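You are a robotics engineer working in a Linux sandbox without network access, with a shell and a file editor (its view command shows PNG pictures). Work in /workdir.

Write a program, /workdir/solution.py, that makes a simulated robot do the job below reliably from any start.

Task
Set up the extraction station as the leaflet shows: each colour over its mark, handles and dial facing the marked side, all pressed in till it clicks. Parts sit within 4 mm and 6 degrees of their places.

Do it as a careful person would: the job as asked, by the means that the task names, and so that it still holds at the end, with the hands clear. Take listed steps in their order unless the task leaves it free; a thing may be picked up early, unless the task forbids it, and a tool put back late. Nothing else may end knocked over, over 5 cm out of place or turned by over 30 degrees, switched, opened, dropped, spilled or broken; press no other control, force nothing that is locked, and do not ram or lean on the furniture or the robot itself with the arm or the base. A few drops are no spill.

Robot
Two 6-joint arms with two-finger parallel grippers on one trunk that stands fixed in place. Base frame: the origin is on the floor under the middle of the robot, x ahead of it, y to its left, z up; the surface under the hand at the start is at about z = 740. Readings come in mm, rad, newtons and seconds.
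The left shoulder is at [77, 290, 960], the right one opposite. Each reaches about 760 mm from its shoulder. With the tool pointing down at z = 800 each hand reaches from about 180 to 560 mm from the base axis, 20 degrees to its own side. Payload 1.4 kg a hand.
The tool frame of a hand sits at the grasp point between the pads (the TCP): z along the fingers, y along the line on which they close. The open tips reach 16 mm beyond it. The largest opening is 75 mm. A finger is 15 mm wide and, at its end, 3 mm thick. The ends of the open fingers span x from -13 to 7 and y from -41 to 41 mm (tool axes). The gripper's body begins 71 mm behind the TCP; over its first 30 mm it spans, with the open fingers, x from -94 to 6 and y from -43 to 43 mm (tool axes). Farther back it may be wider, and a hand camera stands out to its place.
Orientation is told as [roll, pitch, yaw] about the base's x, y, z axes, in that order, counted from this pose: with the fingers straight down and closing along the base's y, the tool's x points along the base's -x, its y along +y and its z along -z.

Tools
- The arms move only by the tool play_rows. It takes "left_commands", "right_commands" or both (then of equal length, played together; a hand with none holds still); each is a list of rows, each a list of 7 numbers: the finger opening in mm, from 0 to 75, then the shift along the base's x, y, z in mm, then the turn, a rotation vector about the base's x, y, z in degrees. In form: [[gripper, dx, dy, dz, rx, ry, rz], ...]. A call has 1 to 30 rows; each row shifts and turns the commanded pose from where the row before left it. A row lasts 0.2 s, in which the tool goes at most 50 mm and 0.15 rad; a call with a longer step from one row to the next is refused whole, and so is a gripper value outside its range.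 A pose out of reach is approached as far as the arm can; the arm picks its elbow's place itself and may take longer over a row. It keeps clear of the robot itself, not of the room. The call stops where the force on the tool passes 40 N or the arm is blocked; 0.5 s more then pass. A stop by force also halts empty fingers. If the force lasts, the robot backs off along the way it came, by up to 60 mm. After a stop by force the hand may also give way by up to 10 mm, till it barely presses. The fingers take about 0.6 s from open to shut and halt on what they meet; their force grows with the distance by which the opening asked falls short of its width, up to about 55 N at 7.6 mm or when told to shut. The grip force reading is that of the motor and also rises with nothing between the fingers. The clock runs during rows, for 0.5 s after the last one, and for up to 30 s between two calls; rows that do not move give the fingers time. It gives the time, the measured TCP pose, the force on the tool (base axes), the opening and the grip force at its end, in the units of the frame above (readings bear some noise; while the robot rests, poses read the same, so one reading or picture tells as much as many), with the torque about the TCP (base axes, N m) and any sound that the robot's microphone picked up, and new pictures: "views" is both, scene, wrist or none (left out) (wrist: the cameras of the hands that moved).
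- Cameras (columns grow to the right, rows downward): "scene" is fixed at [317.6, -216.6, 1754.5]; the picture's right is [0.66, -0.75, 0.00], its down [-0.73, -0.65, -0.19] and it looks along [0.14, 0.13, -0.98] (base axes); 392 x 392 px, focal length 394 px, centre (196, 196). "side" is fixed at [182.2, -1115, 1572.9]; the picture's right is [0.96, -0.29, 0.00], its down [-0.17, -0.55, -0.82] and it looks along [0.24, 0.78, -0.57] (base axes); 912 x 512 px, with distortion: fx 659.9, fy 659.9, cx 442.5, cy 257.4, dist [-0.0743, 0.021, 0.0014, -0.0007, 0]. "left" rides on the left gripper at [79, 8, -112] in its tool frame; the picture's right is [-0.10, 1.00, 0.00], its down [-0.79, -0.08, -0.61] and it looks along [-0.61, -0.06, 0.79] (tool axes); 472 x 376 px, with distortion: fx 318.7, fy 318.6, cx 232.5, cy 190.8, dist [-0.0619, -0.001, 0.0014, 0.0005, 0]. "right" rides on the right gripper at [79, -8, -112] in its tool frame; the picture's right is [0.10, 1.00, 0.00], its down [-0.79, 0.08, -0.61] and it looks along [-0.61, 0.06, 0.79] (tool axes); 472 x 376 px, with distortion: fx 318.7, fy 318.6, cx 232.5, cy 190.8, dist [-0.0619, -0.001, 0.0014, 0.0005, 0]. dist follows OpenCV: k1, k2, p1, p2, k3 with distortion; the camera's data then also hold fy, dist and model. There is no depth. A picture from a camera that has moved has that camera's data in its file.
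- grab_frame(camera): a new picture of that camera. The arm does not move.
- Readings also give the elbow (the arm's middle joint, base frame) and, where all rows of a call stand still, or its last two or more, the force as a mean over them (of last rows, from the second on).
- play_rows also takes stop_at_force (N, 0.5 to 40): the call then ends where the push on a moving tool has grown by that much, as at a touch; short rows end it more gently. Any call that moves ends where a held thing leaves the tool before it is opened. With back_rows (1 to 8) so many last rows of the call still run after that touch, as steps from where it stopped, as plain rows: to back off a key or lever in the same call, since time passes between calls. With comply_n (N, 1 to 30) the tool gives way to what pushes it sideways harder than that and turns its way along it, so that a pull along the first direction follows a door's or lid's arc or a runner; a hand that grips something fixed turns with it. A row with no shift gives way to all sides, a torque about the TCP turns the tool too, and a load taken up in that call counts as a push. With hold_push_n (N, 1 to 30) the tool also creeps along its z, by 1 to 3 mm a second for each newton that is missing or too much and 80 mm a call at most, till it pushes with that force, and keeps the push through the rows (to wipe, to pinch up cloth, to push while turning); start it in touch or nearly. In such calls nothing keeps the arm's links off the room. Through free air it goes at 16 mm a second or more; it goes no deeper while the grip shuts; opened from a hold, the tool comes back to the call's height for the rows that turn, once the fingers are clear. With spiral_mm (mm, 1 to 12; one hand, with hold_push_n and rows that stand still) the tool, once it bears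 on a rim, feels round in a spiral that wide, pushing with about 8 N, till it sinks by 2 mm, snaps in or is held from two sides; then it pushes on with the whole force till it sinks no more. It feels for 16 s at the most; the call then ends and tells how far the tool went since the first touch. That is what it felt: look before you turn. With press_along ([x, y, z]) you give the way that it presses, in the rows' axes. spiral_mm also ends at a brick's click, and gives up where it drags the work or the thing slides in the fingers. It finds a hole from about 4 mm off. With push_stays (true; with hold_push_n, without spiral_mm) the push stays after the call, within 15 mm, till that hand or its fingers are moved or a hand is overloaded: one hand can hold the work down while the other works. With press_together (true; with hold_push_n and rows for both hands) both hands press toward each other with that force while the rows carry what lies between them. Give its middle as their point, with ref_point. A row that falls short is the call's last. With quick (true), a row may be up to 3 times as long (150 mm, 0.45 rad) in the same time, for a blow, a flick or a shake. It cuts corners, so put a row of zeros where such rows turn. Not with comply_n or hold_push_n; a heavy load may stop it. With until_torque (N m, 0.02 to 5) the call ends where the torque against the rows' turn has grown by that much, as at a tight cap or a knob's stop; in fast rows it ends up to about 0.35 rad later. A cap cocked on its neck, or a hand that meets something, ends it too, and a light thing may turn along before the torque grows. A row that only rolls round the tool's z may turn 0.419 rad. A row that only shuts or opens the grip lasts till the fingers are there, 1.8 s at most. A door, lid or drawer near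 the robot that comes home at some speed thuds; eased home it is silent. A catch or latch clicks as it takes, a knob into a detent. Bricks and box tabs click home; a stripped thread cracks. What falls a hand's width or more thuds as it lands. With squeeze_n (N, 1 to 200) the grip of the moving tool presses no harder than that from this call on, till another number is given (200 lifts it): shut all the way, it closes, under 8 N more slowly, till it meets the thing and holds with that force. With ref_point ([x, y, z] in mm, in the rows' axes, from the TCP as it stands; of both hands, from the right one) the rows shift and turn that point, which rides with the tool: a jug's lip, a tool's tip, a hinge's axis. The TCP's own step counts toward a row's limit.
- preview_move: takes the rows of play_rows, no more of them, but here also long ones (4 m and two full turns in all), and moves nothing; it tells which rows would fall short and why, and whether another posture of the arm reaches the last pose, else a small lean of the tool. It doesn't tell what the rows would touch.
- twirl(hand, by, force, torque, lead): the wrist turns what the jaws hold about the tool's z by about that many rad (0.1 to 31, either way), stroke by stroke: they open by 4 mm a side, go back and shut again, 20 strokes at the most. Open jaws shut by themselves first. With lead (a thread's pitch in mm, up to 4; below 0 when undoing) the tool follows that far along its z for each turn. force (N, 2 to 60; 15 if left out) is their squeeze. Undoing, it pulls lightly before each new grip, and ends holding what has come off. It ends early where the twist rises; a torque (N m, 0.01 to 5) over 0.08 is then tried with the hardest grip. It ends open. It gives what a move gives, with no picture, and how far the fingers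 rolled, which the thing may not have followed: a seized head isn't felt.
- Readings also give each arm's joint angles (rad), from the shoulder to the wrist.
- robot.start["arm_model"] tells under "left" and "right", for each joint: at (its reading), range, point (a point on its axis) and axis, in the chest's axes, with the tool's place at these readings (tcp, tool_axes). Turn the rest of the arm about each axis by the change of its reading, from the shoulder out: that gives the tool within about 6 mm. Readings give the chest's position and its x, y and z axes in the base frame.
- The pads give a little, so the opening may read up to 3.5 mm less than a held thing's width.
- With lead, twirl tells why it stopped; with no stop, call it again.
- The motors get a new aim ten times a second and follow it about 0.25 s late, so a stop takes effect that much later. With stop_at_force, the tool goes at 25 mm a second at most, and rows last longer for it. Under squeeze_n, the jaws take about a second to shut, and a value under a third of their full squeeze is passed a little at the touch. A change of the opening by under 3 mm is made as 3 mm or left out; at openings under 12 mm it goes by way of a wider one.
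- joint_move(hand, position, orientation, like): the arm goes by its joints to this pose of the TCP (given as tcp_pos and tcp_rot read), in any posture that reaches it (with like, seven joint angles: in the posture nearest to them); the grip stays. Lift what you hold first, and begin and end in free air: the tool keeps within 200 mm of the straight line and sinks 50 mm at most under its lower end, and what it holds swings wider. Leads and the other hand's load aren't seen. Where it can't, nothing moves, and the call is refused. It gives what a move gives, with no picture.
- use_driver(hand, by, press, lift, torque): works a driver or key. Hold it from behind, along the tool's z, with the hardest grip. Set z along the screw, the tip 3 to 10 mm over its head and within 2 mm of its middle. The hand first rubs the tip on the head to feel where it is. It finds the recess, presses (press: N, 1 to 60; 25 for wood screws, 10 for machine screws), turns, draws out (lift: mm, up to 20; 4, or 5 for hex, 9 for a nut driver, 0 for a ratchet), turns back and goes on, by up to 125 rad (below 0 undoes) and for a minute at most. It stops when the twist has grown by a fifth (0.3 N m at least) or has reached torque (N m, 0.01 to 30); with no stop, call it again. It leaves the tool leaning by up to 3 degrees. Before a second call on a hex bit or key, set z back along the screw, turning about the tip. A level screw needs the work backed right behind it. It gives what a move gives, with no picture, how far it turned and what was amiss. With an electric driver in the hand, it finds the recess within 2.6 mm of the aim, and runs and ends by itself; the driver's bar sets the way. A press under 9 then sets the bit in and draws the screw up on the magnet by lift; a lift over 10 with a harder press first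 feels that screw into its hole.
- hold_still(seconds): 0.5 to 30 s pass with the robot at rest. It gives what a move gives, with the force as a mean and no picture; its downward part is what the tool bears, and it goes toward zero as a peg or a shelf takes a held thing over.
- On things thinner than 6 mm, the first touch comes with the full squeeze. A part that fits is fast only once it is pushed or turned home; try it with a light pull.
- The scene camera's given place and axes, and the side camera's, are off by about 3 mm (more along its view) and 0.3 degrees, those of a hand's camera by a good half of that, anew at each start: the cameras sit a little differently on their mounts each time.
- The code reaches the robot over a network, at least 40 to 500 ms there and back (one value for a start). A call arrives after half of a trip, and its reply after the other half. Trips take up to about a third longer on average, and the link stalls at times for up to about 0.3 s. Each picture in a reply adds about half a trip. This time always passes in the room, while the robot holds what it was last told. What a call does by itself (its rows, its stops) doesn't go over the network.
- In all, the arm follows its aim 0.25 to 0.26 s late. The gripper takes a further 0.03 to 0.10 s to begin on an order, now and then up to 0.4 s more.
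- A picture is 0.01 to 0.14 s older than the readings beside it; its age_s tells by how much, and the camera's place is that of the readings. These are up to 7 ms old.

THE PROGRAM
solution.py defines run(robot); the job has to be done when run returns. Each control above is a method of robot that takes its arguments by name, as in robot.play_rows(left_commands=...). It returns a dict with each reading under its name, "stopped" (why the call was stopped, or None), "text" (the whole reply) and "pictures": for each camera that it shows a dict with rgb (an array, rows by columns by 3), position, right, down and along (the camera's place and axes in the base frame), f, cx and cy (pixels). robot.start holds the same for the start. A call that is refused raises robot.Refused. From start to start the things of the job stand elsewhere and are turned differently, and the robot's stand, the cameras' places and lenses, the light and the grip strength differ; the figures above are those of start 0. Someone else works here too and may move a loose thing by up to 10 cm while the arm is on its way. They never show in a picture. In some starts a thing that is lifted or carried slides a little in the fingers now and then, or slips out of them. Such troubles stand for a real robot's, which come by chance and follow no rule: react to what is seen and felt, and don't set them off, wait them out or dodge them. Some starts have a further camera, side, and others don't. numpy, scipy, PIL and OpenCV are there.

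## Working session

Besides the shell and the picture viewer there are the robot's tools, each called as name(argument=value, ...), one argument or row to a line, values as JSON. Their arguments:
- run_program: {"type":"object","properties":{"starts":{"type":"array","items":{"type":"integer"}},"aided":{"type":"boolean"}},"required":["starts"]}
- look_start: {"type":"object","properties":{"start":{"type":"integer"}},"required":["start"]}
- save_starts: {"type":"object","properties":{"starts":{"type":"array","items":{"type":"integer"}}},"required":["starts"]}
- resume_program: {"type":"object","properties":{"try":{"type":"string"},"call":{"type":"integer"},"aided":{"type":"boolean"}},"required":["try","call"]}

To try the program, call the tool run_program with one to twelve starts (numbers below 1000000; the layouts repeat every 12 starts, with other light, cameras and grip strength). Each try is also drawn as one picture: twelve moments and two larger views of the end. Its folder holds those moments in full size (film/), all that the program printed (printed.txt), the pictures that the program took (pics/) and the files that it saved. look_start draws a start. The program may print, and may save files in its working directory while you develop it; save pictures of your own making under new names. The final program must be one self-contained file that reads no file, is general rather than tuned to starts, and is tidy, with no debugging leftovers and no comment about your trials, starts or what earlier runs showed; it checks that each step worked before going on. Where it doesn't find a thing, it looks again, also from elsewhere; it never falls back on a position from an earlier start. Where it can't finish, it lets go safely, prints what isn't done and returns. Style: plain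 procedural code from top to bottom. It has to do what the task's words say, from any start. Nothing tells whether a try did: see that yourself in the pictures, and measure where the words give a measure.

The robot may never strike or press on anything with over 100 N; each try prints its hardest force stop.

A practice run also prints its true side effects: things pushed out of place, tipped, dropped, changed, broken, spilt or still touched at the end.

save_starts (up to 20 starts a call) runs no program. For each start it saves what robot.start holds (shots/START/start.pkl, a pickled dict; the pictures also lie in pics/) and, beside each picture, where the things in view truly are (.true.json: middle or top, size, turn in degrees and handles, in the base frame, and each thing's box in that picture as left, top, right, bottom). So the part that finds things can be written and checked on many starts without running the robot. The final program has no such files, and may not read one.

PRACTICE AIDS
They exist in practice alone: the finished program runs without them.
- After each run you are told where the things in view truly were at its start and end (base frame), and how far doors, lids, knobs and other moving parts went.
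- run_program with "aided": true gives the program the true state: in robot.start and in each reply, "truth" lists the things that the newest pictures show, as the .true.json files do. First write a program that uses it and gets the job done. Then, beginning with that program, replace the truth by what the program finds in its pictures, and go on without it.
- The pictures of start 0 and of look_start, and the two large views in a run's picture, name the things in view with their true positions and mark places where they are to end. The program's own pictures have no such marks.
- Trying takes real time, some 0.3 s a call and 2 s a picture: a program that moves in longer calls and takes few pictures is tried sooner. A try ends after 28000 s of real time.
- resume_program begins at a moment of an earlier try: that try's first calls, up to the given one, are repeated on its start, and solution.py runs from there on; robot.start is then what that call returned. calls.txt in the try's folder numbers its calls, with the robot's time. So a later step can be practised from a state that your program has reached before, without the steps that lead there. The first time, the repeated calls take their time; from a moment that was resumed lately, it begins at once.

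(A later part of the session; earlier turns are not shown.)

run_program(
  starts=[28,34,35,38,40,41,42,43,44,45,46,47],
  aided=true,
)

```text
start 28: the program ran to its end; ended at 209 s after 106 calls; force stops 0; side effects: none; picture: runs/029_start28/film.png
truly, at the start (base frame, mm): vacuum tank middle [538.0, -139.0, 786.0], turned -92.0 degrees; collecting rack middle [374.0, -381.0, 780.0], turned -122.0 degrees; tank top middle [583.0, -374.0, 758.0], turned -78.0 degrees; red fraction tube middle [560.0, 89.0, 789.0], turned -82.0 degrees; yellow fraction tube middle [566.0, 45.0, 789.0], turned -82.0 degrees; blue fraction tube middle [554.0, 132.0, 789.0], turned -82.0 degrees; vacuum gauge middle [603.0, 95.0, 788.0], turned -82.0 degrees; red stopcock middle [474.0, 33.0, 775.0], turned -82.0 degrees; red sorbent cartridge middle [522.0, 39.0, 777.0], turned -82.0 degrees; yellow stopcock middle [462.0, 120.0, 775.0], turned -82.0 degrees; yellow sorbent cartridge middle [516.0, 83.0, 777.0], turned -82.0 degrees; blue stopcock middle [468.0, 77.0, 775.0], turned -82.0 degrees; blue sorbent cartridge middle [510.0, 127.0, 777.0], turned -82.0 degrees; stator middle [430.0, 297.0, 751.0], turned -90.0 degrees; stator ring middle [488.0, 635.0, 753.0], turned -90.0 degrees; knurled ring nut middle [440.0, 219.0, 765.0], turned -90.0 degrees
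truly, at the end (base frame, mm): vacuum tank middle [389.0, -124.0, 786.0], turned -161.0 degrees; collecting rack middle [337.0, -371.0, 780.0], turned -103.0 degrees; tank top middle [583.0, -374.0, 758.0], turned -78.0 degrees; red fraction tube middle [560.0, 89.0, 789.0], turned -82.0 degrees; yellow fraction tube middle [566.0, 45.0, 789.0], turned -82.0 degrees; blue fraction tube middle [554.0, 132.0, 789.0], turned -82.0 degrees; vacuum gauge middle [603.0, 95.0, 788.0], turned -82.0 degrees; red stopcock middle [474.0, 33.0, 775.0], turned -82.0 degrees; red sorbent cartridge middle [522.0, 39.0, 777.0], turned -82.0 degrees; yellow stopcock middle [462.0, 120.0, 775.0], turned -82.0 degrees; yellow sorbent cartridge middle [516.0, 83.0, 777.0], turned -82.0 degrees; blue stopcock middle [468.0, 77.0, 775.0], turned -82.0 degrees; blue sorbent cartridge middle [510.0, 127.0, 777.0], turned -82.0 degrees; knurled ring nut middle [440.0, 219.0, 765.0], turned -90.0 degrees; trap column middle [508.0, 270.0, 747.0], turned -90.0 degrees; cartridge stand middle [538.0, 86.0, 753.0], turned -82.0 degrees
Trouble with the rack: the rack does not go into the tank.
Trouble in backing off: the right hand does not reach that far.
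Trouble with the rack: the right hand is not free.
Trouble in backing off: the right hand does not reach that far.
Trouble with the rack: the right hand is not free.
Trouble in backing off: the right hand does not reach that far.
Trouble with the rack: the right hand is not free.
Trouble in backing off: the right hand does not reach that far.
Trouble: the right hand does not reach that far.
Trouble in backing off: the right hand does not reach that far.
Not done: rack, blue tube, yellow tube, red tube, top, blue stopcock, yellow stopcock, red stopcock, blue cartridge, yellow cartridge, red cartridge, gauge.

start 34: the program ran to its end; ended at 505 s after 301 calls; force stops 0; side effects: none; picture: runs/029_start34/film.png
truly, at the start (base frame, mm): vacuum tank middle [548.0, -126.0, 786.0], turned -75.0 degrees; collecting rack middle [417.0, -358.0, 780.0], turned -57.0 degrees; tank top middle [612.0, -374.0, 758.0], turned -91.0 degrees; red fraction tube middle [541.0, 93.0, 789.0], turned -87.0 degrees; yellow fraction tube middle [543.0, 49.0, 789.0], turned -87.0 degrees; blue fraction tube middle [539.0, 136.0, 789.0], turned -87.0 degrees; vacuum gauge middle [585.0, 94.0, 788.0], turned -87.0 degrees; red stopcock middle [451.0, 45.0, 775.0], turned -87.0 degrees; red sorbent cartridge middle [499.0, 47.0, 777.0], turned -87.0 degrees; yellow stopcock middle [447.0, 132.0, 775.0], turned -87.0 degrees; yellow sorbent cartridge middle [497.0, 91.0, 777.0], turned -87.0 degrees; blue stopcock middle [449.0, 88.0, 775.0], turned -87.0 degrees; blue sorbent cartridge middle [495.0, 135.0, 777.0], turned -87.0 degrees; knurled ring nut middle [490.0, 219.0, 765.0], turned -90.0 degrees; cartridge stand middle [519.0, 92.0, 753.0],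 turned -87.0 degrees; stator middle [480.0, 297.0, 751.0], turned -90.0 degrees
truly, at the end (base frame, mm): vacuum tank middle [408.0, -89.0, 786.0], turned -159.0 degrees; collecting rack middle [415.0, -88.0, 786.0], turned -159.0 degrees; tank top middle [417.0, -87.0, 838.0], turned -159.0 degrees; red fraction tube middle [459.0, -71.0, 787.0], turned -161.0 degrees; yellow fraction tube middle [415.0, -88.0, 787.0], turned -159.0 degrees; blue fraction tube middle [370.0, -105.0, 787.0], turned -159.0 degrees; vacuum gauge middle [311.0, -127.0, 814.0], turned -159.0 degrees; red stopcock middle [460.0, -65.0, 867.0], turned -160.0 degrees; red sorbent cartridge middle [462.0, -69.0, 909.0], turned -159.0 degrees; yellow stopcock middle [416.0, -83.0, 867.0], turned -159.0 degrees; yellow sorbent cartridge middle [417.0, -87.0, 909.0], turned -159.0 degrees; blue stopcock middle [371.0, -100.0, 867.0], turned -157.0 degrees; blue sorbent cartridge middle [373.0, -104.0, 909.0], turned -159.0 degrees; knurled ring nut middle [490.0, 219.0, 765.0], turned -90.0 degrees; stator middle [480.0, 297.0, 751.0], turned -90.0 degrees; cartridge stand middle [519.0, 97.0, 753.0], turned -90.0 degrees
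The station is set up.

start 35: the program ran to its end; ended at 553 s after 353 calls; force stops 0; side effects: none; picture: runs/029_start35/film.png
truly, at the start (base frame, mm): vacuum tank middle [532.0, -132.0, 786.0], turned -71.0 degrees; collecting rack middle [364.0, -269.0, 780.0], turned -106.0 degrees; tank top middle [572.0, -376.0, 758.0], turned -91.0 degrees; red fraction tube middle [532.0, 96.0, 789.0], turned -89.0 degrees; yellow fraction tube middle [533.0, 52.0, 789.0], turned -89.0 degrees; blue fraction tube middle [531.0, 140.0, 789.0], turned -89.0 degrees; vacuum gauge middle [576.0, 97.0, 788.0], turned -89.0 degrees; red stopcock middle [440.0, 50.0, 775.0], turned -89.0 degrees; red sorbent cartridge middle [489.0, 51.0, 777.0], turned -89.0 degrees; yellow stopcock middle [438.0, 138.0, 775.0], turned -89.0 degrees; yellow sorbent cartridge middle [488.0, 95.0, 777.0], turned -89.0 degrees; blue stopcock middle [439.0, 94.0, 775.0], turned -89.0 degrees; blue sorbent cartridge middle [487.0, 139.0, 777.0], turned -89.0 degrees; knurled ring nut middle [440.0, 219.0, 765.0], turned -90.0 degrees; stator middle [430.0, 297.0, 751.0], turned -90.0 degrees; cartridge stand middle [510.0, 95.0, 753.0], turned -89.0 degrees
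truly, at the end (base frame, mm): vacuum tank middle [395.0, -92.0, 786.0], turned -160.0 degrees; collecting rack middle [404.0, -91.0, 786.0], turned -160.0 degrees; tank top middle [404.0, -90.0, 838.0], turned -160.0 degrees; red fraction tube middle [449.0, -74.0, 787.0], turned -159.0 degrees; yellow fraction tube middle [404.0, -91.0, 787.0], turned -161.0 degrees; blue fraction tube middle [359.0, -107.0, 787.0], turned -160.0 degrees; vacuum gauge middle [297.0, -129.0, 814.0], turned -161.0 degrees; red stopcock middle [448.0, -69.0, 867.0], turned -160.0 degrees; red sorbent cartridge middle [450.0, -74.0, 909.0], turned -158.0 degrees; yellow stopcock middle [403.0, -86.0, 867.0], turned -161.0 degrees; yellow sorbent cartridge middle [404.0, -90.0, 909.0], turned -160.0 degrees; blue stopcock middle [358.0, -102.0, 867.0], turned -160.0 degrees; blue sorbent cartridge middle [359.0, -107.0, 909.0], turned -161.0 degrees; knurled ring nut middle [440.0, 219.0, 765.0], turned -90.0 degrees; cartridge stand middle [509.0, 97.0, 753.0], turned -89.0 degrees; trap column middle [508.0, 270.0, 747.0], turned -90.0 degrees
The station is set up.

start 38: the program ran to its end; ended at 542 s after 317 calls; force stops 0; side effects: none; picture: runs/029_start38/film.png
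truly, at the start (base frame, mm): vacuum tank middle [593.0, -121.0, 786.0], turned -111.0 degrees; collecting rack middle [462.0, -369.0, 780.0], turned -65.0 degrees; tank top middle [674.0, -367.0, 758.0], turned -90.0 degrees; red fraction tube middle [495.0, 103.0, 789.0], turned -84.0 degrees; yellow fraction tube middle [500.0, 59.0, 789.0], turned -84.0 degrees; blue fraction tube middle [491.0, 147.0, 789.0], turned -84.0 degrees; vacuum gauge middle [539.0, 107.0, 788.0], turned -84.0 degrees; red stopcock middle [408.0, 50.0, 775.0], turned -84.0 degrees; red sorbent cartridge middle [456.0, 55.0, 777.0], turned -84.0 degrees; yellow stopcock middle [399.0, 137.0, 775.0], turned -84.0 degrees; yellow sorbent cartridge middle [451.0, 98.0, 777.0], turned -84.0 degrees; blue stopcock middle [403.0, 93.0, 775.0], turned -84.0 degrees; blue sorbent cartridge middle [447.0, 142.0, 777.0], turned -84.0 degrees; knurled ring nut middle [490.0, 219.0, 765.0], turned -90.0 degrees; cartridge stand middle [473.0, 101.0, 753.0], turned -84.0 degrees; stator middle [480.0, 297.0, 751.0], turned -90.0 degrees
truly, at the end (base frame, mm): vacuum tank middle [388.0, -99.0, 786.0], turned -159.0 degrees; collecting rack middle [395.0, -97.0, 786.0], turned -160.0 degrees; tank top middle [397.0, -97.0, 838.0], turned -159.0 degrees; red fraction tube middle [440.0, -81.0, 787.0], turned -159.0 degrees; yellow fraction tube middle [395.0, -97.0, 787.0], turned -160.0 degrees; blue fraction tube middle [350.0, -114.0, 787.0], turned -160.0 degrees; vacuum gauge middle [290.0, -136.0, 814.0], turned -160.0 degrees; red stopcock middle [440.0, -76.0, 867.0], turned -159.0 degrees; red sorbent cartridge middle [442.0, -80.0, 909.0], turned -159.0 degrees; yellow stopcock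 middle [396.0, -93.0, 867.0], turned -160.0 degrees; yellow sorbent cartridge middle [397.0, -97.0, 909.0], turned -160.0 degrees; blue stopcock middle [351.0, -110.0, 867.0], turned -158.0 degrees; blue sorbent cartridge middle [352.0, -114.0, 909.0], turned -159.0 degrees; knurled ring nut middle [490.0, 219.0, 765.0], turned -90.0 degrees; cartridge stand middle [473.0, 101.0, 753.0], turned -84.0 degrees; stator middle [480.0, 297.0, 751.0], turned -90.0 degrees
The station is set up.

start 40: the program ran to its end; ended at 526 s after 333 calls; force stops 0; side effects: none; picture: runs/029_start40/film.png
truly, at the start (base frame, mm): vacuum tank middle [538.0, -139.0, 786.0], turned -92.0 degrees; collecting rack middle [374.0, -381.0, 780.0], turned -122.0 degrees; tank top middle [583.0, -374.0, 758.0], turned -78.0 degrees; red fraction tube middle [560.0, 89.0, 789.0], turned -82.0 degrees; yellow fraction tube middle [566.0, 45.0, 789.0], turned -82.0 degrees; blue fraction tube middle [554.0, 132.0, 789.0], turned -82.0 degrees; vacuum gauge middle [603.0, 95.0, 788.0], turned -82.0 degrees; red stopcock middle [474.0, 33.0, 775.0], turned -82.0 degrees; red sorbent cartridge middle [522.0, 39.0, 777.0], turned -82.0 degrees; yellow stopcock middle [462.0, 120.0, 775.0], turned -82.0 degrees; yellow sorbent cartridge middle [516.0, 83.0, 777.0], turned -82.0 degrees; blue stopcock middle [468.0, 77.0, 775.0], turned -82.0 degrees; blue sorbent cartridge middle [510.0, 127.0, 777.0], turned -82.0 degrees; knurled ring nut middle [440.0, 219.0, 765.0], turned -90.0 degrees; stator middle [430.0, 297.0, 751.0], turned -90.0 degrees; trap column middle [508.0, 270.0, 747.0], turned -90.0 degrees
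truly, at the end (base frame, mm): vacuum tank middle [391.0, -121.0, 786.0], turned -161.0 degrees; collecting rack middle [399.0, -120.0, 786.0], turned -161.0 degrees; tank top middle [400.0, -119.0, 838.0], turned -161.0 degrees; red fraction tube middle [445.0, -104.0, 787.0], turned -161.0 degrees; yellow fraction tube middle [399.0, -120.0, 787.0], turned -160.0 degrees; blue fraction tube middle [354.0, -136.0, 787.0], turned -160.0 degrees; vacuum gauge middle [292.0, -155.0, 814.0], turned -162.0 degrees; red stopcock middle [444.0, -99.0, 867.0], turned -161.0 degrees; red sorbent cartridge middle [446.0, -103.0, 909.0], turned -159.0 degrees; yellow stopcock middle [399.0, -115.0, 867.0], turned -162.0 degrees; yellow sorbent cartridge middle [400.0, -119.0, 909.0], turned -162.0 degrees; blue stopcock middle [354.0, -130.0, 867.0], turned -160.0 degrees; blue sorbent cartridge middle [355.0, -134.0, 909.0], turned -162.0 degrees; knurled ring nut middle [440.0, 219.0, 765.0], turned -90.0 degrees; stator middle [430.0, 297.0, 751.0], turned -90.0 degrees; trap column middle [508.0, 270.0, 747.0], turned -90.0 degrees
The station is set up.

start 41: the program ran to its end; ended at 507 s after 320 calls; force stops 0; side effects: none; picture: runs/029_start41/film.png
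truly, at the start (base frame, mm): vacuum tank middle [571.0, -95.0, 786.0], turned -110.0 degrees; collecting rack middle [385.0, -264.0, 780.0], turned -64.0 degrees; tank top middle [606.0, -342.0, 758.0], turned -86.0 degrees; red fraction tube middle [478.0, 137.0, 789.0], turned -88.0 degrees; yellow fraction tube middle [480.0, 93.0, 789.0], turned -88.0 degrees; blue fraction tube middle [477.0, 181.0, 789.0], turned -88.0 degrees; vacuum gauge middle [522.0, 138.0, 788.0], turned -88.0 degrees; red stopcock middle [387.0, 91.0, 775.0], turned -88.0 degrees; red sorbent cartridge middle [436.0, 92.0, 777.0], turned -88.0 degrees; yellow stopcock middle [385.0, 179.0, 775.0], turned -88.0 degrees; yellow sorbent cartridge middle [434.0, 136.0, 777.0], turned -88.0 degrees; blue stopcock middle [386.0, 135.0, 775.0], turned -88.0 degrees; blue sorbent cartridge middle [433.0, 180.0, 777.0], turned -88.0 degrees; knurled ring nut middle [440.0, 269.0, 765.0], turned -90.0 degrees; cartridge stand middle [456.0, 137.0, 753.0], turned -88.0 degrees; stator middle [430.0, 347.0, 751.0], turned -90.0 degrees
truly, at the end (base frame, mm): vacuum tank middle [391.0, -82.0, 786.0], turned -161.0 degrees; collecting rack middle [398.0, -81.0, 786.0], turned -160.0 degrees; tank top middle [401.0, -80.0, 838.0], turned -161.0 degrees; red fraction tube middle [443.0, -65.0, 787.0], turned -162.0 degrees; yellow fraction tube middle [398.0, -81.0, 787.0], turned -161.0 degrees; blue fraction tube middle [353.0, -97.0, 787.0], turned -161.0 degrees; vacuum gauge middle [293.0, -117.0, 814.0], turned -161.0 degrees; red stopcock middle [444.0, -60.0, 867.0], turned -160.0 degrees; red sorbent cartridge middle [446.0, -64.0, 909.0], turned -161.0 degrees; yellow stopcock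 middle [399.0, -76.0, 867.0], turned -161.0 degrees; yellow sorbent cartridge middle [401.0, -80.0, 909.0], turned -161.0 degrees; blue stopcock middle [354.0, -92.0, 867.0], turned -160.0 degrees; blue sorbent cartridge middle [355.0, -96.0, 909.0], turned -164.0 degrees; knurled ring nut middle [440.0, 269.0, 765.0], turned -90.0 degrees; cartridge stand middle [456.0, 138.0, 753.0], turned -89.0 degrees; stator middle [430.0, 347.0, 751.0], turned -90.0 degrees
The station is set up.

start 42: the program ran to its end; ended at 540 s after 314 calls; force stops 0; side effects: none; picture: runs/029_start42/film.png
truly, at the start (base frame, mm): vacuum tank middle [583.0, -127.0, 786.0], turned -89.0 degrees; collecting rack middle [456.0, -295.0, 780.0], turned -112.0 degrees; tank top middle [715.0, -328.0, 758.0], turned -100.0 degrees; red fraction tube middle [521.0, 85.0, 789.0], turned -98.0 degrees; yellow fraction tube middle [515.0, 41.0, 789.0], turned -98.0 degrees; blue fraction tube middle [527.0, 128.0, 789.0], turned -98.0 degrees; vacuum gauge middle [564.0, 79.0, 788.0], turned -98.0 degrees; red stopcock middle [423.0, 54.0, 775.0], turned -98.0 degrees; red sorbent cartridge middle [471.0, 47.0, 777.0], turned -98.0 degrees; yellow stopcock middle [435.0, 141.0, 775.0], turned -98.0 degrees; yellow sorbent cartridge middle [477.0, 91.0, 777.0], turned -98.0 degrees; blue stopcock middle [429.0, 97.0, 775.0], turned -98.0 degrees; blue sorbent cartridge middle [483.0, 134.0, 777.0], turned -98.0 degrees; cartridge stand middle [499.0, 88.0, 753.0], turned -98.0 degrees; knurled ring nut middle [540.0, 219.0, 765.0], turned -90.0 degrees; stator middle [530.0, 297.0, 751.0], turned -90.0 degrees
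truly, at the end (base frame, mm): vacuum tank middle [392.0, -101.0, 786.0], turned -157.0 degrees; collecting rack middle [400.0, -99.0, 786.0], turned -157.0 degrees; tank top middle [401.0, -98.0, 838.0], turned -157.0 degrees; red fraction tube middle [444.0, -80.0, 787.0], turned -156.0 degrees; yellow fraction tube middle [400.0, -99.0, 787.0], turned -157.0 degrees; blue fraction tube middle [356.0, -117.0, 787.0], turned -158.0 degrees; vacuum gauge middle [296.0, -142.0, 814.0], turned -157.0 degrees; red stopcock middle [443.0, -75.0, 867.0], turned -157.0 degrees; red sorbent cartridge middle [445.0, -80.0, 909.0], turned -157.0 degrees; yellow stopcock middle [399.0, -94.0, 867.0], turned -158.0 degrees; yellow sorbent cartridge middle [401.0, -98.0, 909.0], turned -156.0 degrees; blue stopcock middle [355.0, -113.0, 867.0], turned -157.0 degrees; blue sorbent cartridge middle [357.0, -117.0, 909.0], turned -157.0 degrees; cartridge stand middle [499.0, 90.0, 753.0], turned -99.0 degrees; knurled ring nut middle [540.0, 219.0, 765.0], turned -90.0 degrees; stator middle [530.0, 297.0, 751.0], turned -90.0 degrees
The station is set up.

start 43: the program ran to its end; ended at 482 s after 320 calls; force stops 0; side effects: none; picture: runs/029_start43/film.png
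truly, at the start (base frame, mm): vacuum tank middle [509.0, -116.0, 786.0], turned -91.0 degrees; collecting rack middle [410.0, -381.0, 780.0], turned -79.0 degrees; tank top middle [568.0, -390.0, 758.0], turned -91.0 degrees; red fraction tube middle [563.0, 100.0, 789.0], turned -92.0 degrees; yellow fraction tube middle [561.0, 56.0, 789.0], turned -92.0 degrees; blue fraction tube middle [564.0, 144.0, 789.0], turned -92.0 degrees; vacuum gauge middle [607.0, 98.0, 788.0], turned -92.0 degrees; red stopcock middle [469.0, 59.0, 775.0], turned -92.0 degrees; red sorbent cartridge middle [517.0, 57.0, 777.0], turned -92.0 degrees; yellow stopcock middle [472.0, 147.0, 775.0], turned -92.0 degrees; yellow sorbent cartridge middle [519.0, 101.0, 777.0], turned -92.0 degrees; blue stopcock middle [470.0, 103.0, 775.0], turned -92.0 degrees; blue sorbent cartridge middle [521.0, 145.0, 777.0], turned -92.0 degrees; knurled ring nut middle [440.0, 219.0, 765.0], turned -90.0 degrees; stator middle [430.0, 297.0, 751.0], turned -90.0 degrees; cartridge stand middle [541.0, 100.0, 753.0], turned -92.0 degrees
truly, at the end (base frame, mm): vacuum tank middle [393.0, -111.0, 786.0], turned -157.0 degrees; collecting rack middle [399.0, -108.0, 786.0], turned -157.0 degrees; tank top middle [402.0, -108.0, 838.0], turned -157.0 degrees; red fraction tube middle [443.0, -89.0, 787.0], turned -162.0 degrees; yellow fraction tube middle [399.0, -108.0, 787.0], turned -158.0 degrees; blue fraction tube middle [355.0, -126.0, 787.0], turned -157.0 degrees; vacuum gauge middle [296.0, -151.0, 814.0], turned -158.0 degrees; red stopcock middle [444.0, -85.0, 867.0], turned -157.0 degrees; red sorbent cartridge middle [446.0, -89.0, 909.0], turned -156.0 degrees; yellow stopcock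 middle [400.0, -104.0, 867.0], turned -156.0 degrees; yellow sorbent cartridge middle [402.0, -108.0, 909.0], turned -154.0 degrees; blue stopcock middle [356.0, -122.0, 867.0], turned -156.0 degrees; blue sorbent cartridge middle [357.0, -127.0, 909.0], turned -159.0 degrees; knurled ring nut middle [440.0, 219.0, 765.0], turned -90.0 degrees; stator middle [430.0, 297.0, 751.0], turned -90.0 degrees; trap column middle [508.0, 270.0, 747.0], turned -90.0 degrees
The station is set up.

start 44: the program ran to its end; ended at 519 s after 306 calls; force stops 0; side effects: none; picture: runs/029_start44/film.png
truly, at the start (base frame, mm): vacuum tank middle [575.0, -135.0, 786.0], turned -66.0 degrees; collecting rack middle [429.0, -352.0, 780.0], turned -89.0 degrees; tank top middle [648.0, -390.0, 758.0], turned -78.0 degrees; red fraction tube middle [504.0, 84.0, 789.0], turned -104.0 degrees; yellow fraction tube middle [493.0, 42.0, 789.0], turned -104.0 degrees; blue fraction tube middle [515.0, 127.0, 789.0], turned -104.0 degrees; vacuum gauge middle [547.0, 73.0, 788.0], turned -104.0 degrees; red stopcock middle [404.0, 65.0, 775.0], turned -104.0 degrees; red sorbent cartridge middle [451.0, 53.0, 777.0], turned -104.0 degrees; yellow stopcock middle [426.0, 150.0, 775.0], turned -104.0 degrees; yellow sorbent cartridge middle [462.0, 95.0, 777.0], turned -104.0 degrees; blue stopcock middle [415.0, 107.0, 775.0], turned -104.0 degrees; blue sorbent cartridge middle [473.0, 138.0, 777.0], turned -104.0 degrees; knurled ring nut middle [490.0, 219.0, 765.0], turned -90.0 degrees; cartridge stand middle [483.0, 90.0, 753.0], turned -104.0 degrees; stator middle [480.0, 297.0, 751.0], turned -90.0 degrees
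truly, at the end (base frame, mm): vacuum tank middle [393.0, -99.0, 786.0], turned -159.0 degrees; collecting rack middle [400.0, -97.0, 786.0], turned -159.0 degrees; tank top middle [402.0, -97.0, 838.0], turned -159.0 degrees; red fraction tube middle [445.0, -80.0, 787.0], turned -158.0 degrees; yellow fraction tube middle [400.0, -97.0, 787.0], turned -163.0 degrees; blue fraction tube middle [356.0, -115.0, 787.0], turned -161.0 degrees; vacuum gauge middle [296.0, -137.0, 814.0], turned -159.0 degrees; red stopcock middle [445.0, -75.0, 867.0], turned -159.0 degrees; red sorbent cartridge middle [447.0, -79.0, 909.0], turned -156.0 degrees; yellow stopcock middle [401.0, -92.0, 867.0], turned -158.0 degrees; yellow sorbent cartridge middle [402.0, -97.0, 909.0], turned -157.0 degrees; blue stopcock middle [356.0, -110.0, 867.0], turned -159.0 degrees; blue sorbent cartridge middle [358.0, -114.0, 909.0], turned -159.0 degrees; knurled ring nut middle [490.0, 219.0, 765.0], turned -90.0 degrees; cartridge stand middle [486.0, 101.0, 753.0], turned -108.0 degrees; stator middle [480.0, 297.0, 751.0], turned -90.0 degrees
The station is set up.

start 45: the program ran to its end; ended at 612 s after 338 calls; force stops 0; side effects: none; picture: runs/029_start45/film.png
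truly, at the start (base frame, mm): vacuum tank middle [612.0, -122.0, 786.0], turned -124.0 degrees; collecting rack middle [432.0, -243.0, 780.0], turned -85.0 degrees; tank top middle [631.0, -380.0, 758.0], turned -102.0 degrees; red fraction tube middle [538.0, 98.0, 789.0], turned -84.0 degrees; yellow fraction tube middle [543.0, 54.0, 789.0], turned -84.0 degrees; blue fraction tube middle [534.0, 142.0, 789.0], turned -84.0 degrees; vacuum gauge middle [582.0, 103.0, 788.0], turned -84.0 degrees; red stopcock middle [451.0, 44.0, 775.0], turned -84.0 degrees; red sorbent cartridge middle [499.0, 50.0, 777.0], turned -84.0 degrees; yellow stopcock middle [442.0, 132.0, 775.0], turned -84.0 degrees; yellow sorbent cartridge middle [494.0, 93.0, 777.0], turned -84.0 degrees; blue stopcock middle [446.0, 88.0, 775.0], turned -84.0 degrees; blue sorbent cartridge middle [490.0, 137.0, 777.0], turned -84.0 degrees; knurled ring nut middle [490.0, 219.0, 765.0], turned -90.0 degrees; cartridge stand middle [516.0, 96.0, 753.0], turned -84.0 degrees; stator middle [480.0, 297.0, 751.0], turned -90.0 degrees
truly, at the end (base frame, mm): vacuum tank middle [395.0, -98.0, 786.0], turned -153.0 degrees; collecting rack middle [402.0, -96.0, 786.0], turned -153.0 degrees; tank top middle [404.0, -95.0, 838.0], turned -153.0 degrees; red fraction tube middle [445.0, -74.0, 787.0], turned -153.0 degrees; yellow fraction tube middle [402.0, -96.0, 787.0], turned -154.0 degrees; blue fraction tube middle [359.0, -118.0, 787.0], turned -154.0 degrees; vacuum gauge middle [302.0, -146.0, 814.0], turned -153.0 degrees; red stopcock middle [444.0, -69.0, 867.0], turned -152.0 degrees; red sorbent cartridge middle [447.0, -73.0, 909.0], turned -152.0 degrees; yellow stopcock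 middle [402.0, -91.0, 867.0], turned -153.0 degrees; yellow sorbent cartridge middle [404.0, -95.0, 909.0], turned -154.0 degrees; blue stopcock middle [359.0, -113.0, 867.0], turned -152.0 degrees; blue sorbent cartridge middle [361.0, -117.0, 909.0], turned -154.0 degrees; knurled ring nut middle [490.0, 219.0, 765.0], turned -90.0 degrees; stator middle [480.0, 297.0, 751.0], turned -90.0 degrees; cartridge stand middle [516.0, 96.0, 753.0], turned -84.0 degrees
The station is set up.

start 46: the program ran to its end; ended at 493 s after 303 calls; force stops 0; side effects: none; picture: runs/029_start46/film.png
truly, at the start (base frame, mm): vacuum tank middle [548.0, -126.0, 786.0], turned -75.0 degrees; collecting rack middle [417.0, -358.0, 780.0], turned -57.0 degrees; tank top middle [612.0, -374.0, 758.0], turned -91.0 degrees; red fraction tube middle [541.0, 93.0, 789.0], turned -87.0 degrees; yellow fraction tube middle [543.0, 49.0, 789.0], turned -87.0 degrees; blue fraction tube middle [539.0, 136.0, 789.0], turned -87.0 degrees; vacuum gauge middle [585.0, 94.0, 788.0], turned -87.0 degrees; red stopcock middle [451.0, 45.0, 775.0], turned -87.0 degrees; red sorbent cartridge middle [499.0, 47.0, 777.0], turned -87.0 degrees; yellow stopcock middle [447.0, 132.0, 775.0], turned -87.0 degrees; yellow sorbent cartridge middle [497.0, 91.0, 777.0], turned -87.0 degrees; blue stopcock middle [449.0, 88.0, 775.0], turned -87.0 degrees; blue sorbent cartridge middle [495.0, 135.0, 777.0], turned -87.0 degrees; knurled ring nut middle [490.0, 219.0, 765.0], turned -90.0 degrees; cartridge stand middle [519.0, 92.0, 753.0], turned -87.0 degrees; stator middle [480.0, 297.0, 751.0], turned -90.0 degrees
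truly, at the end (base frame, mm): vacuum tank middle [388.0, -90.0, 786.0], turned -159.0 degrees; collecting rack middle [396.0, -88.0, 786.0], turned -159.0 degrees; tank top middle [397.0, -87.0, 838.0], turned -159.0 degrees; red fraction tube middle [441.0, -71.0, 787.0], turned -158.0 degrees; yellow fraction tube middle [396.0, -89.0, 787.0], turned -158.0 degrees; blue fraction tube middle [352.0, -106.0, 787.0], turned -160.0 degrees; vacuum gauge middle [290.0, -128.0, 814.0], turned -159.0 degrees; red stopcock middle [440.0, -66.0, 867.0], turned -158.0 degrees; red sorbent cartridge middle [442.0, -70.0, 909.0], turned -158.0 degrees; yellow stopcock middle [395.0, -83.0, 867.0], turned -159.0 degrees; yellow sorbent cartridge middle [397.0, -87.0, 909.0], turned -158.0 degrees; blue stopcock middle [351.0, -101.0, 867.0], turned -158.0 degrees; blue sorbent cartridge middle [352.0, -105.0, 909.0], turned -159.0 degrees; knurled ring nut middle [490.0, 219.0, 765.0], turned -90.0 degrees; stator middle [480.0, 297.0, 751.0], turned -90.0 degrees; cartridge stand middle [519.0, 94.0, 753.0], turned -89.0 degrees
The station is set up.

start 47: the program ran to its end; ended at 605 s after 353 calls; force stops 0; side effects: none; picture: runs/029_start47/film.png
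truly, at the start (base frame, mm): vacuum tank middle [532.0, -132.0, 786.0], turned -71.0 degrees; collecting rack middle [364.0, -269.0, 780.0], turned -106.0 degrees; tank top middle [572.0, -376.0, 758.0], turned -91.0 degrees; red fraction tube middle [532.0, 96.0, 789.0], turned -89.0 degrees; yellow fraction tube middle [533.0, 52.0, 789.0], turned -89.0 degrees; blue fraction tube middle [531.0, 140.0, 789.0], turned -89.0 degrees; vacuum gauge middle [576.0, 97.0, 788.0], turned -89.0 degrees; red stopcock middle [440.0, 50.0, 775.0], turned -89.0 degrees; red sorbent cartridge middle [489.0, 51.0, 777.0], turned -89.0 degrees; yellow stopcock middle [438.0, 138.0, 775.0], turned -89.0 degrees; yellow sorbent cartridge middle [488.0, 95.0, 777.0], turned -89.0 degrees; blue stopcock middle [439.0, 94.0, 775.0], turned -89.0 degrees; blue sorbent cartridge middle [487.0, 139.0, 777.0], turned -89.0 degrees; knurled ring nut middle [440.0, 219.0, 765.0], turned -90.0 degrees; cartridge stand middle [510.0, 95.0, 753.0], turned -89.0 degrees; stator middle [430.0, 297.0, 751.0], turned -90.0 degrees
truly, at the end (base frame, mm): vacuum tank middle [393.0, -91.0, 786.0], turned -159.0 degrees; collecting rack middle [399.0, -88.0, 786.0], turned -159.0 degrees; tank top middle [402.0, -88.0, 838.0], turned -159.0 degrees; red fraction tube middle [445.0, -70.0, 787.0], turned -159.0 degrees; yellow fraction tube middle [399.0, -88.0, 787.0], turned -159.0 degrees; blue fraction tube middle [354.0, -104.0, 787.0], turned -159.0 degrees; vacuum gauge middle [296.0, -128.0, 814.0], turned -158.0 degrees; red stopcock middle [446.0, -67.0, 867.0], turned -159.0 degrees; red sorbent cartridge middle [447.0, -71.0, 909.0], turned -159.0 degrees; yellow stopcock middle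 [401.0, -84.0, 867.0], turned -159.0 degrees; yellow sorbent cartridge middle [402.0, -88.0, 909.0], turned -157.0 degrees; blue stopcock middle [356.0, -101.0, 867.0], turned -159.0 degrees; blue sorbent cartridge middle [357.0, -105.0, 909.0], turned -160.0 degrees; knurled ring nut middle [440.0, 219.0, 765.0], turned -90.0 degrees; stator middle [430.0, 297.0, 751.0], turned -90.0 degrees; cartridge stand middle [509.0, 97.0, 753.0], turned -89.0 degrees
The station is set up.
```

```bash
cd /workdir; cut -c1-230 runs/029_start28/dbg.txt | sed -n 1,140p
```

```text
[3 4s]   see #0 stand [541.3  77.9 746. ] rpy [ -0.3  -3.2 -79.3] 0.77 504
[3 4s] tube [(np.float32(1.302037), (2, 1, 0)), (np.float32(3.0), (2, 0, 1))]
[3 4s] stopcock [(np.float32(1.1792605), (0, 2, 1)), (np.float32(3.0), (1, 2, 0))]
[3 4s] cartridge [(np.float32(1.2979004), (2, 0, 1)), (np.float32(3.0), (2, 1, 0))]
[3 4s]   see #1 rack [ 382.6 -378.7  740.2] rpy [   0.2    0.2 -119.6] 0.91 276
[3 4s]   see #2 tank [ 535.8 -121.3  740.6] rpy [  0.7  -0.3 -89.9] 0.78 147
[3 4s]   no top in #3
[4 8s]   no top in #4
[5 11s]   see #5 top [ 583.  -369.2  739. ] rpy [ -0.3  -0.6 -75.8] 0.92 204
[7 16s]   see #6 tank [ 534.8 -122.7  740.5] rpy [ -0.2   0.5 -89.6] 0.82 163
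[7 16s] approach tank pitch 10.00 off [ 4.5 -6.   1.8  0.6  0.3  0.2]
[8 20s] settle right [ 0.9 -1.4  1.1 -0.2 -0.1  0. ] bias [ 0.6 -1.   0.7 -0.1 -0.1  0. ]
[9 21s]   at grasp [ 0.5 -0.4  1.2]
[10 22s] grip tank 5.90 [([538.0, -139.0, 786.0], -92.0, 0)]
[10 22s] tank goal [ 405. -105.] -158.00 lift 30.00
[17 36s] set down tank [([389.0, -124.0, 786.0], -161.0, 0)]
[19 41s]   see #7 tank [ 396.1 -127.2  744.2] rpy [  -0.1   -1.1 -158.8] 0.81 179
[19 41s]   no rack in #7
[20 44s]   see #8 rack [ 372.9 -382.5  737.7] rpy [   0.2   -0.1 -119.6] 0.95 259
[20 44s] approach rack pitch 0.00 off [-7.8 -0.5 -2.3 -0.1 -0.2  0.2]
[21 47s] settle right [ 0.7  1.2  1.4 -0.   0.  -0. ] bias [ 1.1 -0.1  1.8 -0.1 -0.1  0. ]
[22 49s]   at grasp [0.1 1.  1. ]
[23 51s] grip rack 58.70 [([374.0, -382.0, 780.0], -122.0, 0)]
[25 56s]   see #9 rack [ 401.3 -123.1  873.4] rpy [  -0.6    0.1 -158.4] 1.00 228
[25 56s] held [ 1.2  2.  -1.4 -0.1  0.4 -0.3]
[26 60s] settle right [-0.2 -0.6 -1.3 -0.4  0.1  0.3] bias [ 0.9 -0.6  0.8 -0.4 -0.   0.2]
[26 60s]   see #10 tank [ 400.  -125.8  743.9] rpy [  -0.    -0.  -158.8] 0.82 178
[26 60s]   see #10 rack [ 404.2 -136.   860.1] rpy [   0.9   -0.4 -160.1] 0.51 153
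[26 60s] rel [ -0.2  10.9 116.2] [ 0.9 -0.3 -1.3] [([402.0, -132.0, 896.0], -162.0, 1)] [([389.0, -124.0, 786.0], -161.0, 0)]
[26 60s]   see #11 rack [ 401.  -128.4  854.7] rpy [   1.1   -0.4 -158.9] 1.00 227
[26 60s] held [-0.  0.  0. -0.  0.  0.]
[27 64s] settle right [-0.4 -0.4 -0.9 -0.  -0.1  0.1] bias [ 0.7 -0.8  0.2 -0.4 -0.   0.3]
[27 64s]   see #12 tank [ 400.1 -125.4  744.5] rpy [   0.1    0.  -158.7] 0.82 178
[27 64s]   see #12 rack [ 400.5 -126.7  845.2] rpy [   0.3   -0.  -158.9] 0.58 170
[27 64s] rel [  0.    1.6 100.7] [ 0.2 -0.1 -0.2] [([398.0, -124.0, 881.0], -161.0, 0)] [([389.0, -124.0, 786.0], -161.0, 0)]
[28 69s] entry [-0.2  3.1 12.5  1.  -0.1  0.4] [([398.0, -121.0, 869.0], -161.0, 4)]
[30 75s]   see #13 rack [ 403.3 -123.2  848.5] rpy [   9.3    0.6 -158.5] 1.00 186
[30 75s] held [-11.2  -0.5  -1.3   0.3 -10.3   1.3]
[31 78s] settle right [-0.4 -1.6  0.2 -0.1 -0.2 -0.2] bias [ 0.4 -2.   0.3 -0.4 -0.2  0.2]
[32 82s] settle right [ 0.6  1.  -0.2 -0.  -0.1 -0.2] bias [ 0.8 -1.3  0.2 -0.5 -0.3  0. ]
[32 82s]   see #14 tank [ 400.1 -125.1  744.2] rpy [  -0.1   -0.  -158.8] 0.81 177
[32 82s]   see #14 rack [ 400.5 -128.9  844.6] rpy [  -0.1   -0.5 -158.5] 0.53 159
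[32 82s] rel [  1.1   3.6 100.3] [-0.1 -0.5  0.3] [([398.0, -126.0, 880.0], -160.0, 1)] [([389.0, -124.0, 786.0], -161.0, 0)]
[33 87s] entry [ 0.7  1.6 14.5  0.8 -0.3 -0.6] [([400.0, -125.0, 871.0], -162.0, 2)]
[35 93s]   see #15 rack [ 402.6 -126.1  848.3] rpy [  11.8    1.1 -160.5] 1.00 115
[35 93s] held [-13.3  -0.4  -4.2  -0.4 -13.1   2.8]
[36 97s] settle right [ 0.9 -1.2 -1.7 -0.4  0.   0.1] bias [ 1.4 -2.1 -1.  -0.8 -0.2  0.1]
[37 99s] settle right [ 1.   0.1  0.4 -0.3 -0.2 -0. ] bias [ 2.1 -2.1 -0.7 -1.  -0.4  0.1]
[37 99s]   see #16 tank [ 400.4 -125.4  744.4] rpy [   0.1   -0.  -158.8] 0.83 180
[37 99s]   see #16 rack [ 399.2 -123.7  844.6] rpy [  -0.3   -0.5 -158.1] 0.58 169
[37 99s] rel [  0.6  -1.9 100.1] [-0.3 -0.4  0.7] [([397.0, -121.0, 880.0], -160.0, 1)] [([389.0, -124.0, 786.0], -161.0, 0)]
[38 105s] entry [ 0.1  1.3  0.6  0.  -0.2 -0.3] [([398.0, -121.0, 856.0], -161.0, 0)]
[40 109s] down [ 0.6 -0.6 20.8  0.2 -0.5 -0. ]
[40 109s]   see #17 tank [ 400.9 -125.   744. ] rpy [   0.1    0.2 -158.6] 0.70 153
[40 109s]   see #17 rack [ 400.9 -122.9  772.4] rpy [   1.2    0.6 -159. ] 0.60 176
[40 109s] rel [-0.9 -1.9 28.4] [ 1.1  0.4 -0.3] [([397.0, -120.0, 808.0], -161.0, 1)] [([389.0, -124.0, 786.0], -161.0, 0)]
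[41 114s]   see #18 rack [ 397.7 -118.4  846.8] rpy [  -0.5    1.  -158. ] 0.99 114
[41 114s] held [ 0.2  0.1  0.2 -0.1  0.4  0. ]
[42 118s] settle right [ 0.7 -0.6 -0.5  0.2 -0.4  0. ] bias [ 2.6 -2.5 -1.  -0.8 -0.7  0.1]
[42 118s]   see #19 tank [ 399.7 -124.3  744. ] rpy [  -0.2   -0.1 -158.7] 0.83 181
[42 118s]   see #19 rack [ 400.8 -129.1  843.8] rpy [   0.4   -0.4 -158.8] 0.58 170
[42 118s] rel [ 0.9  4.6 99.8] [ 0.6 -0.3 -0.1] [([399.0, -126.0, 880.0], -161.0, 1)] [([389.0, -124.0, 786.0], -161.0, 0)]
[43 123s] entry [ 0.9  1.8 14.1  0.7 -0.2 -0.2] [([400.0, -125.0, 871.0], -162.0, 2)]
[45 129s]   see #20 rack [ 403.4 -125.6  846.5] rpy [   7.8    0.1 -160.3] 0.70 13
[45 129s] held [-8.5 -1.6 -4.   0.4 -9.   2.3]
[46 133s] settle right [-0.1  0.1 -1.  -0.1  0.   0.1] bias [ 2.6 -2.5 -1.8 -0.9 -0.6  0.2]
[46 133s]   see #21 tank [ 400.4 -125.5  744.1] rpy [   0.    -0.1 -158.8] 0.82 180
[46 133s]   see #21 rack [ 402.6 -125.7  846.3] rpy [  -0.1    0.7 -159.3] 0.55 160
[46 133s] rel [ -1.7   1.  102.2] [-0.1  0.8 -0.4] [([399.0, -123.0, 882.0], -161.0, 1)] [([389.0, -124.0, 786.0], -161.0, 0)]
[47 138s] entry [-0.   1.4 -0.7  0.2 -0.1 -0. ] [([399.0, -122.0, 855.0], -161.0, 0)]
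[49 142s] down [ 0.5  1.2 27.   0.9  0.3 -0.7]
[49 142s]   see #22 tank [ 401.2 -124.9  744.6] rpy [   0.4    0.3 -158.5] 0.71 155
[49 142s]   see #22 rack [ 401.5 -124.3  779.4] rpy [   0.1   -0.2 -159.8] 0.64 183
[49 142s] rel [-0.7 -0.2 34.8] [-0.3 -0.5 -1.3] [([398.0, -121.0, 815.0], -162.0, 2)] [([389.0, -124.0, 786.0], -161.0, 0)]
[50 147s]   see #23 rack [ 397.7 -116.1  845.7] rpy [  -1.2    0.1 -158.9] 0.00 0
[51 150s] settle right [ 0.5  0.7 -0.6 -0.  -0.   0.2] bias [ 2.9 -2.  -2.2 -0.9 -0.7  0.3]
[51 150s]   see #24 tank [ 399.3 -123.4  743.2] rpy [  -0.5   -0.2 -158.7] 0.82 180
[51 150s]   see #24 rack [ 398.8 -122.6  843.4] rpy [  -0.5   -0.1 -158.6] 0.56 163
[51 150s] rel [  0.4  -1.7 100.3] [-0.1  0.1  0.1] [([397.0, -121.0, 880.0], -161.0, 0)] [([389.0, -124.0, 786.0], -161.0, 0)]
[52 156s] entry [-0.2  0.1 -1.  -0.  -0.  -0.1] [([397.0, -120.0, 855.0], -161.0, 0)]
[54 160s] down [ 0.8 -0.4 25.5 -0.6 -0.2 -0.1]
[54 160s]   see #25 tank [ 401.1 -125.2  744.9] rpy [   0.5    0.3 -158.4] 0.72 159
[54 160s]   see #25 rack [ 400.6 -124.4  778.2] rpy [   2.    -0.3 -159.4] 0.62 181
[54 160s] rel [-0.  -0.7 33.3] [ 1.5 -0.6 -1. ] [([397.0, -120.0, 814.0], -161.0, 0)] [([389.0, -124.0, 786.0], -161.0, 0)]
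Trouble with the rack: the rack does not go into the tank.
[56 166s]    clipped [-2.3  1.  -3.1  0.1 -1.4 -0.8]
[56 166s]    clipped [-4.7  2.  -6.6  0.1 -3.  -1.5]
[56 166s]    clipped [ -6.9   2.9 -10.1   0.   -4.5  -1.9]
[56 166s]    clipped [ -9.    3.6 -13.4  -0.2  -5.8  -2.2]
[56 166s]    clipped [-10.8   4.1 -16.4  -0.4  -7.   -2.2]
[56 166s]    clipped [-12.3   4.2 -19.1  -0.7  -8.   -2. ]
Trouble in backing off: the right hand does not reach that far.
[58 170s]   see #26 tank [ 397.2 -124.7  743.1] rpy [  -0.5   -0.4 -158.9] 0.83 180
[58 170s]   no rack in #26
Trouble with the rack: the right hand is not free.
[59 174s]    clipped [-1.6  0.9 -5.4 -0.2 -1.5 -0.2]
[59 174s]    clipped [ -3.5   1.5 -10.2  -0.5  -3.   -0.4]
[59 174s]    clipped [ -5.7   2.  -14.6  -0.8  -4.5  -0.4]
[59 174s]    clipped [ -8.2   2.2 -18.5  -1.1  -6.1  -0.2]
[59 174s]    clipped [-10.7   2.2 -21.9  -1.5  -7.6   0.1]
Trouble in backing off: the right hand does not reach that far.
[61 176s]   see #27 tank [ 401.7 -123.8  743.8] rpy [  -0.    -0.  -158.5] 0.82 178
[61 176s]   no rack in #27
Trouble with the rack: the right hand is not free.
[61 176s]    clipped [-1.3  0.2 -3.  -0.2 -1.   0. ]
[61 176s]    clipped [-2.5  0.5 -5.9 -0.4 -2.   0.1]
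[61 176s]    clipped [-3.6  0.6 -8.9 -0.6 -2.9  0.1]
[61 176s]    clipped [ -4.5   0.8 -12.1  -0.7  -3.9   0.1]
[62 179s]    clipped [-4.3  0.6 -9.5 -0.7 -3.2  0.2]
[62 179s]    clipped [ -9.4   1.2 -17.9  -1.4  -6.5   0.6]
Trouble in backing off: the right hand does not reach that far.
[64 181s]   see #28 tank [ 402.  -124.   745.2] rpy [   0.1    0.1 -158.5] 0.82 177
[64 181s]   no rack in #28
Trouble with the rack: the right hand is not free.
[65 186s]    clipped [-0.4 -0.1 -3.6 -0.1 -0.7  0.1]
[65 186s]    clipped [-1.4 -0.1 -7.  -0.3 -1.6  0.2]
[65 186s]    clipped [ -2.8  -0.  -10.8  -0.6  -2.8   0.3]
[65 186s]    clipped [ -4.8   0.2 -14.8  -0.8  -4.1   0.4]
[65 186s]    clipped [ -7.2   0.5 -18.8  -1.2  -5.7   0.6]
[65 186s]    clipped [-10.1   0.8 -22.7  -1.6  -7.5   0.8]
Trouble in backing off: the right hand does not reach that far.
[66 188s]    clipped [-4.1  0.3 -8.2 -0.6 -2.9  0.4]
[66 188s]    clipped [ -8.9   0.9 -15.6  -1.2  -5.8   0.7]
Trouble: the right hand does not reach that far.
[68 192s]    clipped [-0.9 -0.1 -4.2 -0.2 -1.   0.1]
[68 192s]    clipped [-2.4 -0.1 -8.2 -0.4 -2.1  0.3]
[68 192s]    clipped [ -4.3   0.1 -12.4  -0.7  -3.5   0.4]
[68 192s]    clipped [ -6.7   0.3 -16.5  -1.   -5.1   0.6]
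[68 192s]    clipped [ -9.6   0.7 -20.5  -1.4  -6.9   0.8]
Trouble in backing off: the right hand does not reach that far.
[69 194s]    clipped [-3.9  0.3 -7.2 -0.5 -2.6  0.3]
[69 194s]    clipped [ -8.5   0.9 -14.2  -1.1  -5.4   0.7]
[69 194s]    clipped [-13.7   1.7 -20.7  -1.8  -8.4   1. ]
[69 194s]    clipped [-12.2   1.6 -17.3  -1.5  -7.2   0.8]
[69 194s]    clipped [-10.7   1.4 -14.1  -1.3  -6.    0.7]
[74 203s]    clipped [-1.7  0.2 -1.6 -0.2 -0.8  0.1]
[75 205s] set down rack [([337.0, -371.0, 780.0], -103.0, 0)]
Not done: rack, blue tube, yellow tube, red tube, top, blue stopcock, yellow stopcock, red stopcock, blue cartridge, yellow cartridge, red cartridge, gauge.
```

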